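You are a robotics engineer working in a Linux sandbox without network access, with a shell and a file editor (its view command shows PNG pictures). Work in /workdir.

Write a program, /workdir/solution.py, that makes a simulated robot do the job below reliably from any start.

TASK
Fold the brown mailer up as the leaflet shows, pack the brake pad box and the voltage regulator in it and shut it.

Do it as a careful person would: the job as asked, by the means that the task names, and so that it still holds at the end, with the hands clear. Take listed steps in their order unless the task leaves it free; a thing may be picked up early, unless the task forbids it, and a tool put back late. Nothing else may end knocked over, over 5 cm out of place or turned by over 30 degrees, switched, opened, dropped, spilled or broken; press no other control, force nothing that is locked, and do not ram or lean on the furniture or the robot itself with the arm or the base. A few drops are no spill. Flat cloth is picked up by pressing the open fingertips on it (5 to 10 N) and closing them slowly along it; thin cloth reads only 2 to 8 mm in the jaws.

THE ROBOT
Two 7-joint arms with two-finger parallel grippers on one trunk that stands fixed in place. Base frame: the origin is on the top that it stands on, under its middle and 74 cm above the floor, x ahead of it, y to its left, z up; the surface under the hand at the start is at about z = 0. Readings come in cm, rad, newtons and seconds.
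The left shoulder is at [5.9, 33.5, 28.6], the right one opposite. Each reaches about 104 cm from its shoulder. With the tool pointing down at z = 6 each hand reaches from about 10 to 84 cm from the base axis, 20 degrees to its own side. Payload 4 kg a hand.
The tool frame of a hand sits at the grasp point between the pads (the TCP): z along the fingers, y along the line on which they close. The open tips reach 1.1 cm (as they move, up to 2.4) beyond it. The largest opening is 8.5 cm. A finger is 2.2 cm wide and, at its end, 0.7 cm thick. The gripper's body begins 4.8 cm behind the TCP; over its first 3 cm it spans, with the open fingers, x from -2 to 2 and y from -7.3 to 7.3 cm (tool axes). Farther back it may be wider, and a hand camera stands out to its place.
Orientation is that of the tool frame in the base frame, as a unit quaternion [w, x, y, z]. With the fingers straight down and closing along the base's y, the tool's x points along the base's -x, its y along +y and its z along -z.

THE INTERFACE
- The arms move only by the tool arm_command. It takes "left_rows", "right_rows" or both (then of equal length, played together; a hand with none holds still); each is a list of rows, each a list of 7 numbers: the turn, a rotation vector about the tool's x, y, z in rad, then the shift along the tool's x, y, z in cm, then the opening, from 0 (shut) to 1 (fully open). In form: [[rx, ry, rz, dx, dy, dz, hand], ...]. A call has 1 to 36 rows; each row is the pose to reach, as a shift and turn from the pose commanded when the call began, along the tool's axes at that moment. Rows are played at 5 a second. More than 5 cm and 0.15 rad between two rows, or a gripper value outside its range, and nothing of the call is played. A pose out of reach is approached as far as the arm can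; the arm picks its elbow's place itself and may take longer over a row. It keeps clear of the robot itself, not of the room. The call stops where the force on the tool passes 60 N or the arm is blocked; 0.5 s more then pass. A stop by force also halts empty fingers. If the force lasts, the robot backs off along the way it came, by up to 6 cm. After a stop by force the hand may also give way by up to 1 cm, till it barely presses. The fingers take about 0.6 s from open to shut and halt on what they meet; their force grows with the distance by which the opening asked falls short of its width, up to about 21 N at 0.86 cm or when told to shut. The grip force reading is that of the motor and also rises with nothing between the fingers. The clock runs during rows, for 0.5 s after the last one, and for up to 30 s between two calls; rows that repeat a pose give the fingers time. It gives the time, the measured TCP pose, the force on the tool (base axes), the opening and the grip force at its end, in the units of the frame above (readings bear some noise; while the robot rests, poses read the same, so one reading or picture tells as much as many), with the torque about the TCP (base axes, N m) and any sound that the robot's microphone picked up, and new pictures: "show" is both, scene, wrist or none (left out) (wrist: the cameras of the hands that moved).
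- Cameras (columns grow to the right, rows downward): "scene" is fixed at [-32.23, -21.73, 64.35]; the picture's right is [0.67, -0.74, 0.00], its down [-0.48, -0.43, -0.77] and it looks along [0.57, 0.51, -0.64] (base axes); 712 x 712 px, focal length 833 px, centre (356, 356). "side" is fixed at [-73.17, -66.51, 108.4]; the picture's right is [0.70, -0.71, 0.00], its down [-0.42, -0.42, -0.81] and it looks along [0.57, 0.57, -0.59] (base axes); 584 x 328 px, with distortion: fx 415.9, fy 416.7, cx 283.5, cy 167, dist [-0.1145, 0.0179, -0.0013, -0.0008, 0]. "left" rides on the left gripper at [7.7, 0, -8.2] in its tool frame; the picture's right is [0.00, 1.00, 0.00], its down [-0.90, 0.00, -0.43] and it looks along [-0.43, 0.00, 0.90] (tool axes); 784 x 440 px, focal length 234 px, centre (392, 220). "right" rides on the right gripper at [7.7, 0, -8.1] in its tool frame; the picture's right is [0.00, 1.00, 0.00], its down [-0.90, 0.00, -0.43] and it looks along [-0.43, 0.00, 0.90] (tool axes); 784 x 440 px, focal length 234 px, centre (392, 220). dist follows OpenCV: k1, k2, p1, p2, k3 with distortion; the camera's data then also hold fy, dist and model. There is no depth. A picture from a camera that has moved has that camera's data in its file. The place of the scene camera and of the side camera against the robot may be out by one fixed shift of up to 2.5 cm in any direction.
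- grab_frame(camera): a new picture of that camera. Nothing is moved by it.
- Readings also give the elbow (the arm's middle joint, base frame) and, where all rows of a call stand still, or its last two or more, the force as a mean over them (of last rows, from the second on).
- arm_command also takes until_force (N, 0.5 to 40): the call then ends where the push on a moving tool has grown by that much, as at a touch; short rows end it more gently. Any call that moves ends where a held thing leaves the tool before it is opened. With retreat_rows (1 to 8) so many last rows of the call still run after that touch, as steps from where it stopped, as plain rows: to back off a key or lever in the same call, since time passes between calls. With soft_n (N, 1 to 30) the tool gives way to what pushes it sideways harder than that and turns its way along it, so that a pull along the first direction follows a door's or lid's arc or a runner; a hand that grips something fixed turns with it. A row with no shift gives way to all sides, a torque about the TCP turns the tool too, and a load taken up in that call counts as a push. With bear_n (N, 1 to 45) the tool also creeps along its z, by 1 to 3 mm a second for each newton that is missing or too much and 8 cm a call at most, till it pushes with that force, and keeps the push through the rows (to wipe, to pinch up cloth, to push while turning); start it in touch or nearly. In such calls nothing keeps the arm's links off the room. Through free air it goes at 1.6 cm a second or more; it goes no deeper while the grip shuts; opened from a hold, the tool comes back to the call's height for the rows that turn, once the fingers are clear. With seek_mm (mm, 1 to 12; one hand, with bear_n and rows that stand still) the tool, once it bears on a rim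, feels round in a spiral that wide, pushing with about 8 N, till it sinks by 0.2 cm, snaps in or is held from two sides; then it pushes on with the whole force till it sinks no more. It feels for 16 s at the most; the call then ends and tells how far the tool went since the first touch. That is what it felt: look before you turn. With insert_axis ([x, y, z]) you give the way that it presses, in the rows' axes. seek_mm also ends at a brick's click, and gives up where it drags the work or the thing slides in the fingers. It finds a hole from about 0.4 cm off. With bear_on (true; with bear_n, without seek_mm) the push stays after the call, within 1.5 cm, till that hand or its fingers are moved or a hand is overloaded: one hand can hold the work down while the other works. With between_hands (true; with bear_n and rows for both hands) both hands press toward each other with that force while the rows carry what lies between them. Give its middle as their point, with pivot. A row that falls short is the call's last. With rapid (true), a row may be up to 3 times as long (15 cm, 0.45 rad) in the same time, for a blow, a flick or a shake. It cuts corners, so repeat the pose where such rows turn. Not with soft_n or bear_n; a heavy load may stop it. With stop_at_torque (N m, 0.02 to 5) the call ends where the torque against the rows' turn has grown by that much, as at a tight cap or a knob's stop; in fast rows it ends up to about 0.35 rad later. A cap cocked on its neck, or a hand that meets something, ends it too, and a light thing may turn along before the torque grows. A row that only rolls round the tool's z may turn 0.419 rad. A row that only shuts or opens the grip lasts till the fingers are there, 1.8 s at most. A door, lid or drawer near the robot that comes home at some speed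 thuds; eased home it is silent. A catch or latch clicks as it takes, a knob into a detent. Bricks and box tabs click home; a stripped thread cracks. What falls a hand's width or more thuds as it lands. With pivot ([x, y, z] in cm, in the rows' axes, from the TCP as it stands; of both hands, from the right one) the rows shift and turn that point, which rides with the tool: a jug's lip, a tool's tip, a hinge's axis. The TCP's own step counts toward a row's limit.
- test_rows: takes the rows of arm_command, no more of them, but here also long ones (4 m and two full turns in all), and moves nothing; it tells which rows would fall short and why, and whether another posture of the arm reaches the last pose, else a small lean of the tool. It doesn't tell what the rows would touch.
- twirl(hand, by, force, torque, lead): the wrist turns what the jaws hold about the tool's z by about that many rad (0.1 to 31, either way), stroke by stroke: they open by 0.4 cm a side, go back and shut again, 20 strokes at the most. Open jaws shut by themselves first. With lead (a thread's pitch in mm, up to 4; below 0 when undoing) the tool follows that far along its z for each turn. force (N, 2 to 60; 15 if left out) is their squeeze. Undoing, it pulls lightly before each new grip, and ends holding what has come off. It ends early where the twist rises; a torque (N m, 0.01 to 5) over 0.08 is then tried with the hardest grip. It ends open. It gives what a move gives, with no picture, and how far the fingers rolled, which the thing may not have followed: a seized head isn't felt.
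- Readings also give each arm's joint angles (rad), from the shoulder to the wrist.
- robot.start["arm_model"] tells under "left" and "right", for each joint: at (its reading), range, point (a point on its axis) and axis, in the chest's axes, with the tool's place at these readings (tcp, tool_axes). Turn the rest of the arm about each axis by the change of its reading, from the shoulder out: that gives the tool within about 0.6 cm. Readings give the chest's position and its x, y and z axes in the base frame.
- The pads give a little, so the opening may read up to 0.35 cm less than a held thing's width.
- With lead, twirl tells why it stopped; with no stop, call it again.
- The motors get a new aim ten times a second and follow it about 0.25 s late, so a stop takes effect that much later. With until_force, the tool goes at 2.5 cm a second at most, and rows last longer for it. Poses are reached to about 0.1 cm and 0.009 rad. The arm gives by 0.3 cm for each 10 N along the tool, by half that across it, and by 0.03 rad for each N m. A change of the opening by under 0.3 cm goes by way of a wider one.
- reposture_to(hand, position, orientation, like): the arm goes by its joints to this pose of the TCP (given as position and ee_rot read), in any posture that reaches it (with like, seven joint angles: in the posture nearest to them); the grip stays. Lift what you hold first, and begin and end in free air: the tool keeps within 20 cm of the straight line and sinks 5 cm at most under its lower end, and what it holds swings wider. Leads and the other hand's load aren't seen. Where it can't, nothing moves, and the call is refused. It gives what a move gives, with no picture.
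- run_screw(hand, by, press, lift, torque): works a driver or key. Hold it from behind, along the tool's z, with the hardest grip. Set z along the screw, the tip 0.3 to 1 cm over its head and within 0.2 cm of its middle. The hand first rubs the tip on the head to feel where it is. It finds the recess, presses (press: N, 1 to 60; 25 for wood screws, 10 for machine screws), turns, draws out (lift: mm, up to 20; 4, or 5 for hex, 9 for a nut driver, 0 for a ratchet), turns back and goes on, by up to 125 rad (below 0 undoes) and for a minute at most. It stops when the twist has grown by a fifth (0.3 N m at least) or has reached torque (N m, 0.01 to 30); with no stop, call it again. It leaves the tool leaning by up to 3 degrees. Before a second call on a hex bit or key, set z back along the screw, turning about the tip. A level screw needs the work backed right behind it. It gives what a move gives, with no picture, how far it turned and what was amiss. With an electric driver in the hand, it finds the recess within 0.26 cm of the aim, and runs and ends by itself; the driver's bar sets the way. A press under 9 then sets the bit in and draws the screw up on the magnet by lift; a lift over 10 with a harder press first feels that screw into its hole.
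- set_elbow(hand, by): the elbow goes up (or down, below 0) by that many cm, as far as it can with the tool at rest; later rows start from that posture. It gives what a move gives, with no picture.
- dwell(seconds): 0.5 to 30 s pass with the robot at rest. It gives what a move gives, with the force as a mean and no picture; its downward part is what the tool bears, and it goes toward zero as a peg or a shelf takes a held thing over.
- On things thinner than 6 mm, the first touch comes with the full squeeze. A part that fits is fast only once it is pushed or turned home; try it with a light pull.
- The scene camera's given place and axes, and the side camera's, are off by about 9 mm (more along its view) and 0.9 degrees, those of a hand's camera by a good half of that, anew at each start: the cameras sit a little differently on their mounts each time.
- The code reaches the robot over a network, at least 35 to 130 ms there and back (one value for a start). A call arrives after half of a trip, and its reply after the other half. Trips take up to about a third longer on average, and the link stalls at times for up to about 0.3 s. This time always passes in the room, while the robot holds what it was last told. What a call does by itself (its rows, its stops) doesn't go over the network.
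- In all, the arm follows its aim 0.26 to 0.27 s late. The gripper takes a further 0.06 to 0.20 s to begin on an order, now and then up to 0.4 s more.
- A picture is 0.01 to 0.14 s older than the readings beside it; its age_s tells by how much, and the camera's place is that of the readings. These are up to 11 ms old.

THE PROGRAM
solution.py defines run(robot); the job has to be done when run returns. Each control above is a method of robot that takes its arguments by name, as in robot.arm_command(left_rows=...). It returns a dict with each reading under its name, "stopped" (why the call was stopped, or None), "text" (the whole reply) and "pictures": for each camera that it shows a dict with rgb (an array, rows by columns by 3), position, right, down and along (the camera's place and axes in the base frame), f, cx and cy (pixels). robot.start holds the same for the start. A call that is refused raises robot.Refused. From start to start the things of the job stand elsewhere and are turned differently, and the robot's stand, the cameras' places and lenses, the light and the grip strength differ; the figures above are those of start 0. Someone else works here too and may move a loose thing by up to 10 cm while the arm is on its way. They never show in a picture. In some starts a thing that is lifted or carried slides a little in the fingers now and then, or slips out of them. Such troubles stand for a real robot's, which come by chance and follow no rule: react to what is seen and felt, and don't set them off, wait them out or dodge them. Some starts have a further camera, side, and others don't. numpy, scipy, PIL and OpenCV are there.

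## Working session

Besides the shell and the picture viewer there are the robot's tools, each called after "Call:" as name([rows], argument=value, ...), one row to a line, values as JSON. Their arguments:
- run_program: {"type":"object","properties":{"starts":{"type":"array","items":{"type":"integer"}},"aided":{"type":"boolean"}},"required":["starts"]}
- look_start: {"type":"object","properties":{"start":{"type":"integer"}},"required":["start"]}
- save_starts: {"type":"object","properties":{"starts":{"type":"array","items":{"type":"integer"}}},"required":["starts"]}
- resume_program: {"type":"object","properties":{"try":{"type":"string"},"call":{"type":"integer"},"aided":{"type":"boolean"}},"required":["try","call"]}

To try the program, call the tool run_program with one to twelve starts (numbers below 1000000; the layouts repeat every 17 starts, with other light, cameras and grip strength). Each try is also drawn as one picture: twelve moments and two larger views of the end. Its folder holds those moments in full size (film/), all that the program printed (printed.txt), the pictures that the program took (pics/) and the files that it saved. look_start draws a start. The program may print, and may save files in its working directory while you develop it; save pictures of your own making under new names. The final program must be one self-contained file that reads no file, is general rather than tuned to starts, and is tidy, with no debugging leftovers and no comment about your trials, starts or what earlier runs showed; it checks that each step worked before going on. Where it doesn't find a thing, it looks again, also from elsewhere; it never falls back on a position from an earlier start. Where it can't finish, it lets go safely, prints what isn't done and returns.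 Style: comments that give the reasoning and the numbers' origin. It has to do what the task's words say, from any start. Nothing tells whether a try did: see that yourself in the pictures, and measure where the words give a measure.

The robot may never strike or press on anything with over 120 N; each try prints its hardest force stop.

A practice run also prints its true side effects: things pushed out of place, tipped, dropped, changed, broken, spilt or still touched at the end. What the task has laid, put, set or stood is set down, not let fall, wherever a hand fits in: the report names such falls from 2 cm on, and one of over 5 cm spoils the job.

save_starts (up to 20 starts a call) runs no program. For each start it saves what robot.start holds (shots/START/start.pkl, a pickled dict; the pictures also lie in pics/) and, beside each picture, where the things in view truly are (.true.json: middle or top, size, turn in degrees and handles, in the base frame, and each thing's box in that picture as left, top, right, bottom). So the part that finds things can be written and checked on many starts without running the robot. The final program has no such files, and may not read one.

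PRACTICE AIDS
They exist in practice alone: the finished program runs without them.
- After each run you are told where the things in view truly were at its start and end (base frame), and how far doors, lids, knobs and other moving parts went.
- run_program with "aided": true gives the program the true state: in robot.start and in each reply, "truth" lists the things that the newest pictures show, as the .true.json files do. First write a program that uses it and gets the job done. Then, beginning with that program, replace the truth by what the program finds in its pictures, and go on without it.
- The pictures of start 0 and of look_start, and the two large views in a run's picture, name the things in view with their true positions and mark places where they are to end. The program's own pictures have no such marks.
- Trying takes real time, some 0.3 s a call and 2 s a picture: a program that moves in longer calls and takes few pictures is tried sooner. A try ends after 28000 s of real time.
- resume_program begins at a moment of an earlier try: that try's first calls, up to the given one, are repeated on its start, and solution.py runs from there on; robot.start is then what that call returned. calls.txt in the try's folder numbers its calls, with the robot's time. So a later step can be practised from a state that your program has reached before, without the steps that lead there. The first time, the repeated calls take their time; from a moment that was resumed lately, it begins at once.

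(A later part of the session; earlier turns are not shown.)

```bash
cd /workdir/dev; cat t13.py; python3 t13.py 063; python3 t13.py 062; cat dbg.py
```

```text
import sys,glob,re
for f in sorted(glob.glob(f'/workdir/runs/{sys.argv[1]}*/log.txt')):
    st={}; out=[]
    for l in open(f):
        for k,v in re.findall(r'\b([lr][OTI])=(-?\d+)',l.split('|')[-1] if '|' in l else ''): st[k]=v
        if l.startswith(('STEP','PRINT')) and out: print(f[14:25],' '.join(out[2:])); out=[]
        m=re.search(r'side_wall:\d+ ([LR]) .*w([\d.]+)',l)
        if m:
            h=m[1].lower(); F=re.search(r'F\[(\S+) +(\S+) +(\S+) *\]',l); s=1 if h=='l' else -1
            t=f"{st.get(h+'T')}/{st.get(h+'I')}"+(f" w{m[2][:3]}" if float(m[2])>.1 else '')+(f" ({s*int(F[2])},{F[3]})" if F else '')+(' CLICK' if 'click' in l else '')+' |'
            if 'STOP' not in l and (F or 'click' in l or .1<float(m[2]) and not 1.75<float(m[2])<1.87): out.append(t)
063_start10 70/109 w0.9 (3,-0) | 82/98 CLICK | 92/87 (-3,18) |
063_start10 70/108 w1.8 (-4,-1) | 75/106 w1.8 (-6,-2) | 77/103 w0.9 | 82/97 CLICK | 91/89 (4,16) |
063_start71 83/85 w2.0 (-7,8) | 73/100 w1.9 (-5,-1) | 71/104 w1.9 (-6,-1) | 71/110 w0.9 (8,0) | 82/98 (0,2) CLICK | 95/85 (0,17) |
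063_start71 71/104 w1.9 (-5,-2) | 71/109 w1.8 (-3,-1) | 71/109 w1.7 | 71/109 w0.8 (3,1) | 71/107 (4,18) |
063_start71 74/108 w0.9 (4,1) | 86/93 CLICK | 92/87 (2,17) |
063_start72 71/109 w0.9 (4,-0) | 83/96 CLICK | 94/86 (1,17) |
063_start72 86/80 w2.1 (-7,5) | 70/107 w1.8 (-5,-1) | 76/105 w1.8 (-4,-2) | 78/102 w0.9 | 82/98 CLICK | 93/86 (3,17) |
063_start73 79/90 w1.9 (-3,6) | 71/104 w1.9 (-6,-1) | 71/108 w0.9 (4,-0) | 84/95 CLICK | 94/86 (0,18) |
063_start73 82/85 w2.0 (-5,6) | 70/106 w1.8 (-4,-2) | 70/110 w1.8 (-4,-1) | 75/105 w0.9 | 82/97 CLICK | 93/86 (2,17) |
063_start74 93/70 w2.4 (-11,10) | 80/88 w1.9 (-6,9) | 70/108 w1.9 (-3,-1) | 77/103 w0.9 | 82/97 CLICK | 95/84 (0,18) |
063_start74 70/108 w1.8 (-4,-2) | 75/105 w1.8 (-6,-2) | 75/105 w0.9 | 83/96 CLICK | 94/86 (3,17) |
063_start75 77/94 w1.8 (-4,2) | 78/102 w0.9 (4,0) | 78/102 w1.8 | 86/93 CLICK | 95/85 (0,18) |
063_start75 82/85 w2.0 (-5,4) | 69/109 w1.8 (-4,-1) | 74/106 w1.8 (-5,-2) | 77/103 w0.9 | 82/98 CLICK | 94/86 (3,17) |
063_start76 79/90 w1.9 (2,4) | 70/106 w1.8 (-4,-1) | 70/106 w1.7 | 70/110 w0.9 (5,0) | 77/102 w1.8 | 84/96 CLICK | 94/86 (1,18) |
063_start76 95/70 w2.4 (-4,4) | 80/88 w1.9 (1,8) | 70/108 w1.9 (-4,-2) | 73/108 w0.9 (3,1) | 73/105 w1.8 | 84/96 (0,2) CLICK | 94/85 (2,17) |
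063_start77 96/68 w2.5 (-7,10) | 81/87 w2.0 (-3,9) | 70/108 w1.8 (-5,-1) | 70/110 w0.9 (4,-0) | 83/96 CLICK | 95/86 (1,18) |
063_start77 80/89 w1.9 (-1,7) | 69/110 w1.8 (-5,-1) | 78/104 w0.9 | 85/95 CLICK | 94/85 (3,17) |
063_start80 83/85 w2.0 (-8,10) | 79/101 w0.9 (3,-0) | 83/97 CLICK | 95/85 (-2,18) |
063_start80 79/90 w1.9 (-3,1) | 74/106 w0.9 | 82/97 CLICK | 94/86 (2,17) |
063_start87 86/80 w2.1 (-9,9) | 71/104 w1.9 (-5,-0) | 71/109 w1.9 (-4,-1) | 71/109 w0.9 (3,-0) | 71/109 (1,18) |
063_start87 71/92 w3.3 | 69/109 w0.9 (4,1) | 69/109 (-1,18) |
063_start87 71/100 w1.7 | 71/108 w1.7 | 71/108 w1.7 | 71/110 w0.9 (4,0) | 51/70 (-1,18) |
063_start93 70/108 w1.8 (-5,-1) | 70/108 w1.8 (-5,-1) | 74/108 w0.9 (4,0) | 86/93 CLICK | 94/86 (0,18) |
063_start93 70/104 w1.7 | 70/107 w1.7 | 73/107 w1.7 | 75/107 w0.9 (2,1) | 82/98 CLICK | 93/86 (2,17) |
063_start97 91/73 w2.3 (-8,12) | 82/86 w2.1 (-2,11) | 70/108 w1.9 (-4,-1) | 70/110 w0.9 (4,0) | 84/95 (1,2) CLICK | 95/86 (-1,18) |
063_start97 81/88 w1.9 (-2,6) | 73/106 w0.9 | 83/97 CLICK | 94/85 (3,17) |
062_start59 81/88 w2.0 (-6,9) | 70/108 w1.8 (-4,-1) | 76/104 w1.8 (-5,-1) | 78/102 w0.9 | 83/97 CLICK | 94/85 (0,18) |
062_start59 78/102 w0.9 | 84/95 CLICK | 94/86 (2,17) |
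062_start64 71/103 w1.8 (-6,-0) | 71/108 w1.8 (-4,-1) | 71/106 w1.7 | 75/106 w0.9 (3,-0) | 81/99 CLICK | 95/85 (0,18) |
062_start64 70/108 w1.8 (-4,-2) | 76/104 w1.8 (-5,-1) | 76/104 w0.9 | 84/96 CLICK | 93/87 (3,17) |
062_start66 86/80 w2.1 (-8,11) | 70/108 w1.8 (-4,-0) | 78/103 w0.9 (2,-0) | 82/97 CLICK | 95/84 (-1,18) |
062_start66 81/87 w2.0 (-7,5) | 70/110 w1.8 (-4,-2) | 78/102 w1.9 (-6,-2) | 78/102 w0.9 | 83/96 CLICK | 94/86 (4,17) |
062_start67 86/80 w2.2 (-8,9) | 70/106 w1.8 (-5,-1) | 70/110 w1.8 (-5,-1) | 76/105 w0.9 (3,0) | 81/98 CLICK | 94/85 (0,18) |
062_start67 70/108 w1.8 (-3,-2) | 77/103 w1.8 (-5,-3) | 77/103 w0.8 | 84/96 CLICK | 94/86 (2,17) |
062_start68 87/79 w2.2 (-6,11) | 78/91 w1.9 (-1,6) | 71/104 w1.8 (-6,-1) | 71/109 w0.9 (5,-0) | 52/64 (0,2) | 48/72 (0,18) |
062_start68 77/104 w0.9 (4,0) | 81/98 CLICK | 95/84 (-1,18) |
062_start68 72/105 w1.9 (-4,-1) | 69/109 w1.9 (-4,-2) | 69/109 w0.9 | 69/109 (2,1) | 69/109 (5,18) |
062_start68 72/102 w1.7 | 72/108 w1.7 | 75/104 w1.7 | 75/104 w0.9 | 84/96 CLICK | 93/86 (2,17) |
062_start69 88/78 w2.2 (-9,13) | 80/89 w2.0 (-6,10) | 70/105 w1.9 (-5,0) | 75/106 w0.9 (3,0) | 84/96 CLICK | 94/85 (0,17) |
062_start69 84/83 w2.0 (-8,6) | 70/109 w1.8 (-4,-1) | 78/102 w1.8 (-6,-2) | 78/102 w0.9 | 84/96 CLICK | 94/86 (3,17) |
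062_start70 83/84 w2.0 (-8,11) | 72/102 w1.9 (-7,1) | 70/109 w1.9 (-4,-1) | 70/109 w0.8 (5,-0) | 85/94 CLICK | 95/85 (-1,18) |
062_start70 82/86 w2.0 (-7,4) | 70/110 w1.8 (-3,-1) | 77/104 w1.9 (-8,-3) | 77/104 w1.8 (-4,-1) | 77/104 w0.9 | 82/97 CLICK | 92/87 (4,16) |
062_start76 84/83 w2.1 (0,10) | 70/105 w1.8 (-5,-2) | 70/105 w1.7 | 70/110 w0.9 (6,0) | 80/99 w1.9 CLICK | 95/85 (0,17) |
062_start76 92/71 w2.4 (-5,5) | 83/85 w2.0 (-3,7) | 70/108 w1.8 (-4,-1) | 70/108 w0.9 (3,1) | 73/106 w1.8 | 82/97 CLICK | 94/85 (4,17) |
062_start78 82/86 w2.0 (-2,10) | 77/105 w0.9 (3,0) | 77/102 w1.8 | 84/96 CLICK | 95/84 (-3,17) |
062_start78 69/109 w1.8 (-6,0) | 78/103 w1.9 (-7,-3) | 78/103 w1.8 (-3,1) | 78/103 w0.9 | 83/96 CLICK | 92/88 (2,17) |
062_start79 95/67 w2.4 (-12,15) | 80/88 w1.9 (-4,12) | 70/106 w1.8 (-5,-2) | 70/109 w1.7 | 76/104 w0.9 (4,0) | 87/93 CLICK | 95/86 (1,19) |
062_start79 87/79 w2.2 (-5,8) | 79/90 w1.8 (-3,7) | 81/101 w1.8 (-5,-1) CLICK | 81/98 w0.9 | 93/86 (2,17) |
062_start80 90/74 w2.3 (-9,14) | 78/91 w1.9 (-3,9) | 81/98 w1.8 CLICK | 81/98 w0.9 (3,0) | 95/84 (0,18) |
062_start80 82/86 w2.0 (-5,5) | 79/91 w1.8 (0,6) | 70/108 w1.8 (-5,-0) | 74/106 w0.9 | 74/106 w1.8 | 83/97 CLICK | 94/86 (2,17) |


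# ---------------------------------------------------------------- development hooks (not part of the final file)
import builtins, inspect, pickle, time as _time
_LOG=open('log.txt','w')
def log(*a): builtins.print(*a,file=_LOG,flush=True)
def print(*a): log('PRINT',*a); builtins.print(*a)
SHORT={'front wall':'F','back wall':'B','lid':'L','tuck flap':'T','left front ear':'lFe','right front ear':'rFe','left back ear':'lBe','right back ear':'rBe','left outer wall':'lO','left wall top':'lT','left inner wall':'lI','right outer wall':'rO','right wall top':'rT','right inner wall':'rI','left lid wing':'lW','right lid wing':'rW'}
PIV={'front wall':(-5.14,0),'back wall':(5.16,0),'left outer wall':(0.02,8.82),'right outer wall':(0.02,-8.82)}
def true_state(r):
    T={t['name']:t for t in r.get('truth',[])}
    ang={v:T['brown mailer '+k]['now'] for k,v in SHORT.items() if 'brown mailer '+k in T}
    m=T.get('brown mailer')
    if not m: return None,ang,T
    c=np.array(m['centre'][:2]); z=np.exp(1j*np.radians(m['yaw']+90))*30
    for k,q in PIV.items():
        if 'brown mailer '+k in T:
            d=np.array(T['brown mailer '+k]['pivot'][:2])-c; z+=complex(*d)*complex(*q).conjugate()
    return np.array([c[0],c[1],np.degrees(np.angle(z))]),ang,T
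_last={}
def truth_text(r):
    p,ang,T=true_state(r)
    if p is None: return ''
    s=f"box {p[0]:.1f} {p[1]:.1f} {p[2]:.0f}"+(f" tilt {T['brown mailer']['tilt']}" if T['brown mailer']['tilt'] else '')
    if s==_last.get('box'): s=''
    else: _last['box']=s
    for k,v in ang.items():
        if abs(v-_last.get(k,0))>=2: s+=f' {k}={v:.0f}'; _last[k]=v
    for k in ('brake pad box','voltage regulator','mailer leaflet'):
        if k in T:
            c=np.array(T[k]['centre'])
            if np.linalg.norm(c-_last.setdefault(k,c))>.45: s+=f" {k[:5]} {c} {T[k]['yaw']}"; _last[k]=c
    return s
def where():
    f=inspect.currentframe(); st=[]
    while f:
        if f.f_code.co_filename==where.__code__.co_filename and f.f_code.co_name not in('where','move','move_both','shift','_play','play','<lambda>','<listcomp>','_ways'): st.append(f'{f.f_code.co_name}:{f.f_lineno}')
        f=f.f_back
    return st
def _play(self,paths,_f=Robot.play,**o):
    k=_f(self,paths,**o); n=self.now; s=f"{CALLS[0]} {where()[0]}"
    for h,p in paths.items():
        got=self.pose(h); e=got.p-p[-1].p; F=self.force(h); r=np.linalg.norm(rotvec(p[-1].R.T@got.R))
        s+=f" {h[0].upper()} {got.p.round(1)}"+(f" err{e.round(2)}" if np.linalg.norm(e)>.2 else '')+(f" rot{r:.2f}" if r>.025 else '')+(f" F{F.round()}" if np.linalg.norm(F)>2.2 else '')+f" w{got.gap:.2f}"
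    extra=[l for l in n['text'].split('\n') if not l.startswith(('left_','right_','time','chest','left joints allow','right joints allow','stopped'))]
    st=(n['stopped'] or '')
    log(' ',re.sub(r'\.(?=[ \]])|(?<=[ \[]) +','',s),'touch' if 'as was asked' in st else 'STOP '+st[8:90] if st else '',' '.join(extra)[:260],'|',truth_text(n))
    return k
Robot.play=_play
def _ways(self,hand,poses,_f=Robot.ways):
    w=_f(self,hand,poses)
    if w[0][0]<.1 and where()[0].startswith('travel'): log('ROOM',hand,where()[1],round(w[0][0],2))
    return w
Robot.ways=_ways
SAVED=[]; CALLS=[0]; OVERRIDE=False; FROM=None; UPTO=None; TRUTH={}
class Counted:
    def __init__(s,r): s.r=r; s.start=r.start; s.Refused=r.Refused
    def __getattr__(s,k):
        def f(**o):
            out=getattr(s.r,k)(**o); CALLS[0]+=1
            TRUTH.update({t['name']:t for t in out.get('truth',[])})
            if k=='reposture_to' and out['stopped']: log('REPOSTURE',out['stopped'][:150])
            return out
        return f
def truth(): return true_state({'truth':list(TRUTH.values())})
def _vinit(self,picture,camera,balls,_f=View.__init__):
    _f(self,picture,camera,balls); p=dict(picture); p['rgb']=cv2.imencode('.png',np.asarray(p['rgb'],np.uint8))[1]
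    SAVED.append(dict(picture=p,cam=dict(vars(camera)),balls=balls))
View.__init__=_vinit
def true_dict():
    p,ang,T=truth()
    if p is None: return None
    return dict({k.replace(' flap','').replace('lid wing','wing'):ang.get(v,np.nan) for k,v in SHORT.items()},x=p[0],y=p[1],yaw=p[2])
ABBR={k.replace(' flap','').replace('lid wing','wing'):v for k,v in SHORT.items()}
def dump(kind,**more):
    pickle.dump(dict(more,views=SAVED[:],truth=true_dict(),things=dict(TRUTH),where=where()),open(f'{kind}{CALLS[0]:04d}.pkl','wb')); SAVED.clear()
QUAL=[0]
SEEN=[]
def fit_outline(*a,_f=fit_outline):
    out=_f(*a); QUAL.append(round(float(out[1]),2)); SEEN.append(out); return out
def _look(self,ranges=(),views=None,_f=Job.look):
    before=dict(self.state); QUAL.clear(); SEEN.clear(); SAVED[:]=SAVED[-len(views):] if views else []; t0=_time.time()
    try: _f(self,ranges,views)
    finally: dump('look',state=before,ranges=dict(ranges))
    t=true_dict(); seen=max(SEEN,key=lambda a:a[1])[0]
    s=f"  {CALLS[0]} LOOK q{QUAL} {seen['x']:.1f} {seen['y']:.1f} {seen['yaw']:.0f} "+' '.join(f'{ABBR[k]}={seen[k]:.0f}' for k in ranges)
    if t:
        s+=' ERR '+' '.join(f"{seen[k]-t[k]:.2f}" for k in ('x','y','yaw'))+' '+' '.join(f'{ABBR[k]}{seen[k]-t[k]:+.0f}' for k in CREASES if abs(seen[k]-t[k])>(3 if k in ranges else 9))
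    log(s)
Job.look=_look
def _spot(self,item,*a,_f=Job.spot_item):
    SAVED.clear(); before=vars(item.place)
    try: out=_f(self,item,*a)
    finally: dump('item',name=item.name,before=before)
    t=TRUTH.get(item.name); P=item.place
    log(f"  {CALLS[0]} ITEM {P.x:.1f} {P.y:.1f} {P.yaw}",f"ERR {P.local(t['centre'])[:2].round(2)} {(P.yaw-t['yaw']+90)%180-90}" if t else ''); return out
Job.spot_item=_spot
STANDS=[]
def _sinit(self,views,stands,*a,_f=Site.__init__): STANDS[:]=stands; _f(self,views,stands,*a)
Site.__init__=_sinit
def _survey(self,_f=Job.survey):
    try: _f(self)
    finally: dump('survey')
    t=true_dict(); f=lambda P:f'({P.x:.1f} {P.y:.1f} {P.yaw:.0f})'
    log('  SURVEY',QUAL[-1],f(self.box),[round(float(self.state[k]-t[k]),2) for k in ('x','y','yaw')] if t else '','stands',*map(f,STANDS),'places',*dict.fromkeys(map(f,self.places.values())),self.dodge,*[f(i.place)+'>'+f(i.spot)+i.hand[0] for i in self.items])
Job.survey=_survey
def plain(a):
    if isinstance(a,(Pose,Place,Camera,Site,Arm)): return (type(a).__name__,plain(dict(vars(a))))
    if isinstance(a,Item): return ('Item',plain(dict(vars(a),matcher=a.matcher.__name__)))
    if isinstance(a,dict): return {k:plain(v) for k,v in a.items()}
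    return [plain(v) for v in a] if isinstance(a,list) else a
def rich(a):
    if isinstance(a,tuple) and len(a)==2 and isinstance(a[0],str) and a[0] in('Pose','Place','Camera','Item','Site','Arm'):
        o=object.__new__(globals()[a[0]]); vars(o).update(rich(a[1]))
        if a[0]=='Item': o.matcher=globals()[o.matcher]
        return o
    if isinstance(a,dict): return {k:rich(v) for k,v in a.items()}
    return [rich(v) for v in a] if isinstance(a,list) else a
def _steps(self,_f=Job.steps):
    out=_f(self)
    if FROM:
        import base64
        d=rich(pickle.loads(__import__('zlib').decompress(base64.b64decode(FROM)))); out=out[[s[0] for s in out].index(d.pop('step')):]; self.bot.aim=d.pop('aim'); CALLS[0]=d.pop('calls'); vars(self).update(d)
    return out
def _attempt(self,name,*a,_f=Job.attempt):
    pickle.dump(plain(dict({k:v for k,v in vars(self).items() if k!='bot'},aim=self.bot.aim,step=name,calls=CALLS[0])),open(f'step{CALLS[0]:04d}.pkl','wb'))
    log('STEP',CALLS[0],name,self.bot.now['time'],round(_time.time()-_T0))
    return False if UPTO and UPTO in name else _f(self,name,*a)
Job.attempt=_attempt
def _seat(self,item,*a,_f=Job.seat):
    SAVED.clear(); out=_f(self,item,*a); P=self.bot.pose(item.hand); dump('seat',name=item.name,hand=vars(P)); t=TRUTH.get(item.name)
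    log(f'  {CALLS[0]} SEAT {out:.2f}',f"true {-(t['centre']-P.p)@P.R[:,0]:.2f}" if t else ''); return out
Job.seat=_seat
FOUND=[]
def find_item(*a,_f=find_item): FOUND[:]=_f(*a); return tuple(FOUND)
def _below(self,item,hand,_f=Job.still_below):
    SAVED.clear(); out=_f(self,item,hand); dump('below',name=item.name,before=vars(item.place)); t=TRUTH.get(item.name)
    log(f'  {CALLS[0]} BELOW {out} {FOUND[0]:.2f} {item.place.local(FOUND[1].o)[:2].round(2)}',f"true {item.place.local(t['centre'])[:2].round(2)}" if t else ''); return out
Job.still_below=_below
Job.steps=_steps; _T0=_time.time()
def run(robot,_f=run):
    import traceback
    try: _f(Counted(robot))
    except Exception: log(traceback.format_exc()); raise
    finally:
        t=true_dict(); log('END',CALLS[0],round(_time.time()-_T0),' '.join(f'{ABBR.get(k,k)}={v:.0f}' for k,v in (t or {}).items()))
```

```bash
cd /workdir/dev; awk '/^STEP.*roll over the left/{p=1} p' ../runs/063_start87/log.txt | cut -c1-190 | head -120; grep -n "astride\|ROLL" -A0 paths.py
```

```text
STEP 291 roll over the left side wall 764.6 1426
  292 park:355 L [33.9 66 31.9] w0.00   | 
  294 travel:396 L [37.4 58 10.4] w0.00   | box 32.5 34.7 -5
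  297 LOOK q[0.94] 32.6 34.9 -5  ERR 0.10 0.15 -0.18 lFe-11 lBe-11 rFe-11 rBe-10
  298 approach:1465 L [37.1 58.3 10.4] w0.00   | 
  299 catch_edge:1555 L [37.1 58.4 2.9] w0.00   | 
  300 catch_edge:1556 L [37.2 58.5 2.4] err[0.07 0.08 0.51] w0.00 touch  | 
  301 catch_edge:1560 L [37.1 57.4 2.4] err[0.12 1.05 0.1 ] w0.00 touch  | 
  302 catch_edge:1563 L [37.1 57.4 2.4] err[0.05 0.24 0.11] F[-0 5 1] w0.00   | 
  303 catch_edge:1563 L [37.1 57.4 2.4] err[0.06 0.42 0.1 ] F[0 7 1] w0.00   | 
  304 catch_edge:1563 L [37.1 57.3 2.4] err[0.07 0.48 0.1 ] F[1 8 0] w0.00   | 
  305 lift_edge:1574 L [37.8 57.3 3.2] err[0.06 0.43 0.18] F[1 8 1] w0.00   | box 32.6 34.7 -5 lT=5 lI=5
  306 lift_edge:1580 L [38 57.7 2.5] w0.00   |  lO=6
  307 raise_flap:1597 L [38 57.5 2.6] w0.00   | 
  308 side_wall:1751 L [34.6 45.9 12.4] w0.00   |  lO=84
  309 side_wall:1751 L [34.5 42.2 11.3] F[-0 3 1] w0.00   |  lO=91 lT=31 lI=13
  310 side_wall:1752 L [34.5 42.4 3.9] err[-0.04 -0.33 0.29] F[0 -7 5] w2.48   |  lFe=89 lBe=90 lT=96 lI=66
  311 side_wall:1754 L [34.5 42.7 4 ] err[-0.04 -0.31 0.43] F[-1 -9 9] w2.19   | box 32.6 34.9 -5 lT=86 lI=80
  312 side_wall:1758 L [34.5 42.8 3.9] err[-0.03 -0.12 0.29] w2.00 STOP in row 22 (left hand): the held thing left the tool; the commanded pose is now the  |  lT=80 lI=88
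  313 side_wall:1758 L [34.5 42.8 3.8] err[-0.07 -0.73 0.24] w1.95 STOP in row 6 (left hand): the held thing left the tool; the commanded pose is now the   | 
  314 side_wall:1758 L [34.6 42.9 3.8] err[-0.03 -0.71 0.23] w1.89 STOP in row 7 (left hand): the held thing left the tool; the commanded pose is now the   |  lT=78 lI=92
  315 side_wall:1758 L [34.6 43.4 3.6] err[-0.04 -0.23 -0.04] F[0 -5 -0] w1.92   | box 32.6 35.0 -5 lT=71 lI=104
  316 side_wall:1758 L [34.6 43.8 3.6] F[1 -4 -1] w1.92   |  F=88 lI=109
  317 side_wall:1758 L [34.5 43.6 3.5] w1.86   | 
  318 side_wall:1760 L [34.6 43.4 3.6] err[0.04 0.36 -0.02] F[-0 3 -0] w0.92   | 
  319 side_wall:1766 L [34.5 43.2 10.6] w1.82   | 
  320 side_wall:1770 L [34.5 43.1 10.7] w0.01   | 
  321 side_wall:1771 L [34.5 43.1 9.3] err[-0.05 0.11 0.99] w0.01 touch  | 
  322 side_wall:1772 L [34.5 43.1 9.2] F[-4 1 18] w0.01   | 
  323 lift:328 L [34.5 43 10.6] err[0.04 -0.13 -0.59] w0.01   | 
  324 park:355 L [34 66.1 31.9] w0.01   | 
PRINT Trying to roll over the left side wall: the left side wall's tab did not click home
  325 let_go:1504 R [33.3 27 1.8] err[0.05 -0.18 -6.55] w8.50 STOP in row 7 (right hand): the held thing left the tool; the commanded pose is now the  | box 32.5 34.8 -5
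  326 let_go:1504 R [33.3 27.1 8.2] w8.50   |  lI=66
  327 park:355 R [32.8 8.1 31.8] err[-0.2 0.06 -0.24] w8.50   |  lT=49
  329 travel:396 R [27.9 17.8 19.8] w8.50   | 
  330 views_from:1191 R [27.9 17.8 19.8] w8.50   | 
  332 park:355 R [33 7.8 31.9] err[0.05 -0.17 -0.11] w8.50   | 
  333 park:355 L [34 66.1 31.9] w8.45   | 
  335 travel:396 L [36.1 51.9 19.9] w8.45   |  lO=51
  336 views_from:1191 L [36.1 52 19.9] w8.45   | 
  338 park:355 L [34.1 66 32 ] w8.45   | 
  339 LOOK q[0.86] 32.5 34.9 -5 lO=52 lT=22 lI=69 ERR 0.05 0.10 -0.04 lT-27 lI+4 rFe-11 rBe-11
  339 LOOK q[0.88] 32.5 34.9 -5 lO=52 lT=16 lI=78 ERR 0.04 0.10 -0.03 lT-33 lI+12 rFe-11 rBe-11
  341 travel:396 R [33.3 27.3 9.7] err[-0.02 0.01 0.31] w8.50   | 
  344 LOOK q[0.77] 32.6 35.1 -5  ERR 0.09 0.25 -0.23 lT-35 lI+14 rFe-11 rBe-13
  345 approach:1465 R [33.3 27.4 9.3] w8.50   | 
  346 bear:1472 R [33.4 27.3 1.4] err[0.06 -0.17 -0.42] w8.50   | 
  347 bear:1474 R [33.5 27.8 1.3] err[0.09 0.34 -0.43] F[-4 -8 23] w8.50   | box 32.6 35.0 -5
  348 park:355 L [34.1 66 32.1] w8.45   | 
  350 travel:396 L [35 48.3 12.8] w8.45   | 
  353 LOOK q[0.85] 32.7 35.0 -5  ERR 0.07 -0.01 -0.28 lT-36 lI+12 rFe-11 rBe-12
  354 approach:1465 L [35.1 48.2 12.8] w8.45   | 
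  355 side_wall:1752 L [34.6 42.6 5.5] F[1 2 1] w3.97   | box 32.6 35.1 -5 lO=86 lT=62 lI=76
  356 side_wall:1752 L [34.6 42.8 3.6] w2.27   |  lO=89 lT=71 lI=94
  357 side_wall:1754 L [34.6 43.1 3.6] w3.34   |  lI=92
  358 side_wall:1758 L [34.6 43.1 3.6] w1.82   |  lI=101
  359 side_wall:1758 L [34.6 43.4 3.5] w1.82   |  lI=106
  360 side_wall:1758 L [34.7 43.7 3.6] w1.82   |  lI=109
  361 side_wall:1760 L [34.7 43.5 3.7] err[0.05 0.34 0.07] F[-0 4 1] w0.93   | box 32.7 35.1 -5 lT=69
  362 side_wall:1766 L [34.6 43.2 10.6] w1.84   | box 32.7 35.2 -5
  363 side_wall:1770 L [34.6 43.2 10.6] w0.00   | 
  364 side_wall:1771 L [34.6 43.2 9.3] err[-0.01 0.04 0.97] w0.00 touch  | 
  365 side_wall:1772 L [34.6 43.2 9.2] F[-4 -1 18] w0.00   | 
  366 lift:328 L [34.6 43.1 10.4] err[-0.04 -0.06 -0.84] w0.00   | 
  367 park:355 L [34.1 66.2 32.1] w0.00   | 
PRINT Trying to roll over the left side wall: the left side wall's tab did not click home
  368 let_go:1504 R [33.3 27.5 6 ] err[-0.15 -0.27 -2.31] w8.50   | box 32.6 35.1 -5 lBe=88
  369 park:355 R [33.2 7.9 31.8] err[0.15 -0.07 -0.18] w8.50   |  lT=49 lI=66
  371 travel:396 R [28 17.9 20 ] w8.50   | 
  372 views_from:1191 R [28.1 17.9 20.1] w8.50   | 
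  374 park:355 R [33 8 31.8] err[0.02 0.01 -0.22] w8.50   | 
  375 park:355 L [34.1 66.1 32 ] w8.49   | 
  377 travel:396 L [36 52 20] w8.49   |  lO=52
  378 views_from:1191 L [36 52 20] w8.49   | 
  380 park:355 L [33.9 66 32 ] w8.49   | 
  381 LOOK q[0.86] 32.6 35.2 -5 lO=52 lT=21 lI=70 ERR 0.02 0.09 -0.11 lT-28 lI+4 rFe-11 rBe-11
  381 LOOK q[0.87] 32.6 35.2 -5 lO=52 lT=14 lI=79 ERR 0.02 0.09 -0.09 lT-35 lI+13 rFe-11 rBe-11
  383 travel:396 R [33.5 27.5 9.5] w8.50   | 
  386 LOOK q[0.79] 32.7 35.3 -5  ERR 0.07 0.21 -0.27 lT-36 lI+16 rFe-11 rBe-13
  387 approach:1465 R [33.5 27.6 9.4] w8.50   | 
  388 bear:1472 R [33.4 27.7 1.9] w8.50   | 
  389 bear:1474 R [33.5 27.9 1.3] err[0.05 0.19 -0.43] F[-4 -8 24] w8.50   | box 32.6 35.2 -5
  390 park:355 L [33.8 66 31.9] err[-0.19 0 -0.09] w8.49   | 
  392 travel:396 L [35 48.6 12.9] w8.49   | box 32.7 35.2 -5
  395 LOOK q[0.84] 32.7 35.2 -5  ERR 0.01 -0.05 -0.00 lT-37 lI+13 rFe-11 rBe-12
  396 approach:1465 L [35 48.4 12.9] w8.49   | 
  397 side_wall:1752 L [34.5 42.7 5.6] w3.90   |  lO=87 lT=60 lI=76
  398 side_wall:1752 L [34.6 43 3.6] w2.31   |  lT=71 lI=95
  399 side_wall:1754 L [34.6 43.2 3.6] w1.78   |  lO=89 lI=98
  400 side_wall:1758 L [34.6 43.2 3.6] w1.75   | box 32.7 35.3 -5 lI=100
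  401 side_wall:1758 L [34.6 43.6 3.6] w1.75   |  lI=108
  402 side_wall:1758 L [34.8 43.8 3.6] w1.75   | 
  403 side_wall:1760 L [34.7 43.7 3.6] err[0.05 0.37 0 ] F[-0 4 0] w0.92   |  lBe=90 lI=110
  404 side_wall:1766 L [34.6 43.3 10.6] w1.81   |  lO=52 lT=51 lI=65
  405 side_wall:1770 L [34.6 43.2 10.6] w0.00   | 
  406 side_wall:1771 L [34.7 43.4 9.2] err[0.02 0.06 0.88] w0.00 touch  |  lI=67
  407 side_wall:1772 L [34.7 43.3 9 ] F[-4 -1 18] w0.00   |  lI=70
  408 lift:328 L [34.7 43.3 10.3] err[0.01 0 -0.69] w0.00   |  lI=66
  409 park:355 L [34.3 66.1 31.9] err[0.29 0.06 -0.12] w0.00   | box 32.7 35.4 -5
PRINT Trying to roll over the left side wall: the left side wall's tab did not click home
  410 let_go:1504 R [33.3 27.7 2.2] err[-0.15 -0.18 -6.08] w8.50 STOP in row 7 (right hand): the held thing left the tool; the commanded pose is now the  | box 32.7 35.3 -5
  411 let_go:1504 R [33.3 27.9 8 ] err[-0.15 -0.03 -0.34] w8.50   | 
  412 park:355 R [33.2 8.1 32.4] err[0.24 0.1 0.41] w8.50   | 
PRINT Not done: roll over the left side wall; roll over the right side wall; pack the brake pad box; pack the voltage regulator; shut the lid
END 412 2249 F=88 B=85 L=-17 T=4 lFe=90 rFe=101 lBe=90 rBe=102 lO=51 lT=49 lI=66 rO=-0 rT=1 rI=-0 lW=-0 rW=-0 x=33 y=35 yaw=-5
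126:def astride(side, inner, outer, shut=False):
--
135:ROLL = [((7.7, 10.3), (11.9, 6.8)), ((6.1, 9.4), (10.3, 5.9)), ((5.1, 8), (9.3, 5)), ((4.8, 6.8), (9.1, 4.8)),
--
138:ROLL_AGAIN = [((9.8, 10.4), (15.2, 4)), ((7.2, 10), (12, 4.4)), ((5.1, 8.5), (9.3, 5))] + ROLL[3:]
--
148:    return path + [astride(side, *a, shut=True) for a in ROLL[:2]]
```

```bash
cd /workdir/dev; cat paths.py
```

```text
# ---------------------------------------------------------------------------------------------------------------
# Poses and paths of the hands, in the mailer's frame. They follow from the cut pattern and the fingers' size.
# A crease springs back by about 40 degrees from a right angle and by about 90 from being doubled over, so
# whatever has to stand upright by itself is folded nearly flat first.

def way(angle):
    """The direction `angle` degrees up from the mailer's x."""
    return vec(cos(angle), 0, sin(angle))


def leaning_hold(x, lean=33, yaw=0):
    """Open fingertips on the flat card. The hand leans toward the robot, which leaves the lid to the other one."""
    return tip_at([x, 0, CARD + FINGER * sin(lean)], turn(EZ, yaw) @ turn(EY, -lean) @ down(-EX), OPEN)


def lifting_hold(lean, dodge):
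    """On the floor while the back wall rises. With `dodge` (0 or 1) the hand keeps off the left arm's foot."""
    return leaning_hold(-1 - 2.5 * dodge, lean, 55 * dodge).moved(-3 * dodge * EY)


# The right hand's holds on the flat lid: from behind, or from its own side where the blank lies far to the left.
LID_HOLDS = [leaning_hold(14.5), leaning_hold(12.5, 33, 90).moved(-4 * EY)]
# Holds on the floor, each on the hand's own half, as (pose, N). Two tips far apart also keep the mailer from turning.
FLOOR_HOLD = {"left": (tip_at([2.3, 7.5, CARD], down(-EX), OPEN), 40),
              "right": (tip_at([1.5, -7.5, CARD], down(-EX), OPEN), 30)}
# Once the left side wall stands, the left hand reaches over it with shut fingers.
INNER_HOLD = (tip_at([-0.2, 4.8, CARD + 0.2], turn(EY, 4) @ turn(EX, -10) @ down(EY), 0), 35)


@dataclass
class Flap:
    """A flap that lies flat on the table. No finger gets under it, so one pushes on its cut edge and lifts it
    by friction. A slope is the fingers' angle to the table, measured from the flap's outward direction."""
    name: str
    hinge: np.ndarray   # the point of the crease at which the finger works
    out: np.ndarray     # from the crease to the edge
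    length: float
    camera: np.ndarray  # the side of the hand on which its camera has room
    gap: float
    slope: float
    push: float         # N on the edge; the crease resists with about a third of it
    sense: int = 1      # which corner of the finger leads
    detour: float = 0   # how far to the left of the edge the hand comes down

    def way(self, angle):
        return cos(angle) * self.out + sin(angle) * EZ

    def touch(self, angle, r, slope, depth=0.0, roll=0, yaw=0, gap=None):
        """The outer pad, or the side of the shut fingers, on the flap `r` from its crease, the tip `depth` beyond."""
        gap, axis = self.gap if gap is None else gap, np.cross(self.out, EZ)
        point = self.hinge + r * self.way(angle) + MID * self.way(angle - 90) - depth * self.way(max(angle, slope))
        Q = turn(axis, slope - 90) @ turn(EZ, self.sense * yaw) @ turn(self.out, self.sense * roll)
        aside = -self.sense * (FINGER if gap else 0.7) * axis
        return tip_at(point + aside, Q @ down(self.camera), gap, Q @ ((gap / 2 or -FINGER) * self.out + aside))

    def edge(self, height, beyond, slope=None, depth=0.0, roll=0, yaw=8):
        """At the edge when that is `height` up. The finger is yawed so that one corner bites."""
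        return self.touch(np.degrees(height / self.length), self.length + beyond, slope or self.slope, depth, roll, yaw)

    def hover(self):
        return self.edge(0, 0.9).moved(vec(0, self.detour, 8))


TUCK_FLAP = Flap("tuck", vec(HALF_X + WALL + LID, 0, MID), EX, TUCK, -EY, gap=5, slope=84, push=9)
FRONT_FLAP = Flap("front wall", vec(-HALF_X, -2.2, MID), -EX, WALL, -EX, gap=0, slope=89, push=11, detour=-6)
SIDE_FLAPS = {hand: Flap(f"{hand} outer wall", vec(2.5, side * HALF_Y, MID), side * EY, SIDE_FLAP, -side * EY,
                         gap=0, slope=90, push=8.5, sense=side) for hand, side in SIDE.items()}


def tuck_from_above(flap, back, lid, slope, pull=0.0):
    """Pinching the middle of the tuck flap, with back wall, lid and tuck flap at these angles to the table."""
    crease = flap.hinge - (WALL + LID) * EX + WALL * way(back) + (LID + pull) * way(lid)
    return tip_at(crease + 2.75 * way(slope), turn(EY, 90 - slope) @ down(flap.camera), 0)


def presser(back, dodge):
    """Shut tips on the outside of the back wall near its top, leaning away from the hand that holds the lid."""
    clear, roll = MID + FINGER * abs(cos(back - 66)), 21 * dodge
    R = turn(EX, roll) @ turn(EY, 24) @ down(EX)
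    return tip_at(vec(HALF_X, -2, MID + 0.7 * sin(roll)) + 5.4 * way(back) + clear * way(back - 90), R, 0)


def front_sweep(flap):
    """Pushes the front wall over till it lies on the floor."""
    return [flap.touch(a, WALL - 0.1, np.interp(a, (60, 150), (86, 64)), 1.0) for a in range(40, 181, 10)]


# Doubles a small flap over onto its wall, as (inner tip, outer tip, place along the wall), from the crease.
SQUEEZE = [(3.0, 3.0, 0.4), (2.6, -1.5, 0.4), (2.6, -1.5, -0.8), (2.4, -0.5, -2), (2.0, -0.3, -3.3), (1.0, -0.2, -3.5)]


def ear_paths(side, end, rest, steep=False):
    """Sweep an ear inward from its angle `rest`, squeeze it onto its wall, and leave. `end`: back 1, front -1.
    The hand comes low from the side, or `steep` where that would bring its wrist too near its shoulder."""
    slope = 78 if steep else 30
    out, inward = side * EY, -end * EX
    R = turn(side * EX, slope - 90) @ down(-out)
    hinge = vec(end * (HALF_X + MID), side * EAR_Y, 1.8)
    thick = FINGER * sin(slope)

    def from_side(a, y, shy=0.0):
        """Far behind the ear the hand is `shy` (0 to 1) of what stands there: it rolls, swings inward and rises."""
        turned = turn(EZ, side * end * 12 * shy) @ turn(R[:, 2], side * end * 40 * shy) @ R
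        return tip_at(hinge + a * inward + y * out + 1.8 * shy * EZ, turned, 0)

    def from_above(angle):
        point = hinge + turn(EZ, side * end * angle) @ (3.9 * out - thick * inward)
        return tip_at(point, turn(EZ, side * end * (max(angle, -25) - 90)) @ R, 0)

    def jaws(a, b, y):
        return tip_at(hinge + (a + b) / 2 * inward + (y + thick) * out + thick * EZ * np.clip(-y, 0, 1), R, a - b)

    if steep:
        first = from_above(rest - 20)
        sweep = [first.moved(6 * EZ), first] + [from_above(a) for a in range(-20, 81, 20)]
    else:
        first = from_side(4.67 * sin(rest) - 2.1, 2.6, 1)
        sweep = [first.back(4), first] + [from_side(*a) for a in ((-1.2, 3.5, 0.45), (0.6, 3.6), (2, 3), (3, 2))]
    squeeze = [jaws(*a) for a in SQUEEZE + 4 * [(0.4, 0.4, -3.5)]]
    leave = [jaws(*a) for a in 4 * [(1.1, -0.3, -3.5)] + [(2.6, 0.1, -2.8), (3, 0.1, -0.5), (3, 0, 2)]]
    return sweep, squeeze, leave + [leave[-1].back(6)]


def astride(side, inner, outer, shut=False):
    """The fingertips at (y, z) inside and outside a side wall; if `shut`, both at the inner point."""
    a, b = (vec(1, side * y, z) for y, z in (inner, outer))
    tilt = np.degrees(np.arctan2(inner[1] - outer[1], outer[0] - inner[0]))
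    R = turn(EY, 4 * (side > 0)) @ turn(side * EX, -tilt) @ down(-EX)
    return tip_at(a, R, 0) if shut else tip_at((a + b) / 2, R, np.linalg.norm(a - b))


# The outer finger backs the outer wall (y = 8.8) while the inner one wraps the rest round its top (z = 6.3).
ROLL = [((7.7, 10.3), (11.9, 6.8)), ((6.1, 9.4), (10.3, 5.9)), ((5.1, 8), (9.3, 5)), ((4.8, 6.8), (9.1, 4.8)),
        ((5, 4.9), (9.05, 3.8)), ((5.4, 3), (9.1, 2.3)), ((6, 1.7), (9.1, 1.3)), ((6.8, 1.3), (9.1, 1.2))]
# The same for a wall that has been rolled and has sprung half open.
ROLL_AGAIN = [((9.8, 10.4), (15.2, 4)), ((7.2, 10), (12, 4.4)), ((5.1, 8.5), (9.3, 5))] + ROLL[3:]


def rising_path(flap):
    """Pushes a side flap upright, while the hand spins a quarter turn so that it can open across the wall."""
    side, path = flap.sense, []
    for angle, depth, spin in ((15, 1.4, 0), (35, 1.6, 0), (50, 1.6, 0), (60, 1.6, 0), (70, 1.8, 30), (80, 1.8, 60),
                               (90, 1.8, 90)):
        a = flap.touch(angle, SIDE_FLAP - 0.1, 50, depth)
        path.append(Pose(a.p - spin / 90 * 1.5 * EX, turn(a.R[:, 2], side * spin) @ a.R, 0))
    return path + [astride(side, *a, shut=True) for a in ROLL[:2]]


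def wall_grip(y):
    """Pinching the standing front wall, to slide the mailer by it."""
    return tip_at([-HALF_X, y, 3.5], down(-EY), 0)


def item_grip(gap, flip=0, lean=0):
    """Across an item's width, in its own frame, with the tips 0.6 cm over the table."""
    R = turn(EZ, flip) @ turn(EY, lean) @ down(-EX)
    return tip_at([0, 0, 0.6 + 0.5 * abs(sin(lean))], R, 4.5).moved(gap=gap)


def packing_pose(side, width):
    """Sets an item on one half of the floor. The gripper is nearly as wide as the mailer, so it leans to the middle.
    The items lie just a leaning finger apart, as the lid's wings come down 6.5 cm from the middle."""
    grip, tilt = item_grip(0), turn(side * EX, 21)
    inner_edge = vec(0.3, 0.7 if side > 0 else -1.3, CARD + 0.05)
    return Pose(inner_edge + tilt @ (grip.p + side * width / 2 * EY), tilt @ grip.R, 0)


def lid_point(lid, u, back=88):
    """The point `u` up the lid; the angles are those to the table."""
    return vec(HALF_X, 0, MID) + WALL * way(back) + u * way(lid)


def tuck_from_side(side, lid=80, tuck=0, back=88, gap=0, flip=0):
    """Pinching the tuck flap by its side edge; `tuck` is its angle to the lid."""
    along = way(lid + tuck)
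    R = np.column_stack([along, np.cross(-side * EY, along), -side * EY]) @ turn(EZ, flip)
    return tip_at(lid_point(lid, LID, back) + 4.0 * along + side * 4.4 * EY, R, 0).moved(gap=gap)


def wing_paths(side, lid=80):
    """Sweep, squeeze and leave a wing of the lid, like an ear."""
    out, up = side * EY, way(lid)
    R = np.column_stack([up, np.cross(-out, up), -out])

    def jaws(a, b, y):
        return tip_at(lid_point(lid, 5.8) + (a + b) / 2 * way(lid + 90) + (WING_Y + y) * out, R, a - b)

    sweep = [jaws(a, a, y) for a, y in ((-1.8, 8), (-1.8, 4.2), (0.6, 4.1), (2, 3.5), (3, 2.2))]
    squeeze = [jaws(*a) for a in SQUEEZE + 4 * [(0.3, 0.3, -3.5)]]
    leave = [jaws(*a) for a in 4 * [(1.1, -0.3, -3.5)] + [(4.5, -0.4, -3.0), (5.6, -0.4, -0.5), (5.6, -0.4, 3)]]
    return sweep, squeeze, leave


def lid_work(side):
    """The poses in which a hand folds its wing and holds the tuck flap. The left one also bends the flap."""
    angles = [(80, 0), (100, 45), (120, 92)] if side > 0 else [(80, 0)]
    return sum(wing_paths(side), []) + [tuck_from_side(side, *a) for a in angles]


def fork(lid, a, angle, gap, clear=0.0):
    """The rear fingertip on the lid, `a` from the tuck's crease; the front one `angle` below the lid's plane."""
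    rear = lid_point(lid, LID - a, 91) + (MID + clear) * way(lid - 90)
    return tip_at(rear + gap / 2 * way(lid + angle), turn(EY, 180 - lid - angle) @ down(-EY), gap)


# One hand shuts the lid: its rear finger drives the lid while its front finger keeps the tuck flap bent. Once
# the flap's end is behind the front wall, near 155 degrees, the front finger rises over that wall.
FORK_WIDE = fork(122, 5.5, 37, OPEN, 0.9)
LID_TOP = fork(180, 1.8, 0, 0)
CLOSING = ([fork(lid, 5.8, 43, 5.85) for lid in (124, 130, 140, 147, 151, 155)]
           + [fork(159, 5.8, 36, 5.85), fork(163, 5.8, 25, 6.1), fork(167, 5.8, 14, 7), fork(172, 5.8, 5, 7.8),
              fork(179, 5.8, -4, 7.8), fork(179, 5.8, -4, 7.8, 2.5)]
           + [LID_TOP.moved(height * EZ) for height in (3, 3, 0.3)])
# Meanwhile the other hand's fingers stand behind the back wall, or the mailer would slide away.
PROP = [tip_at([HALF_X + MID + FINGER + x, y, z], turn(EZ, -12) @ turn(EX, -50) @ down(-EX), 0)
        for x, y, z in ((1.8, 12, 7), (1.8, 0.5, 3), (0, 0.5, 3))]
```

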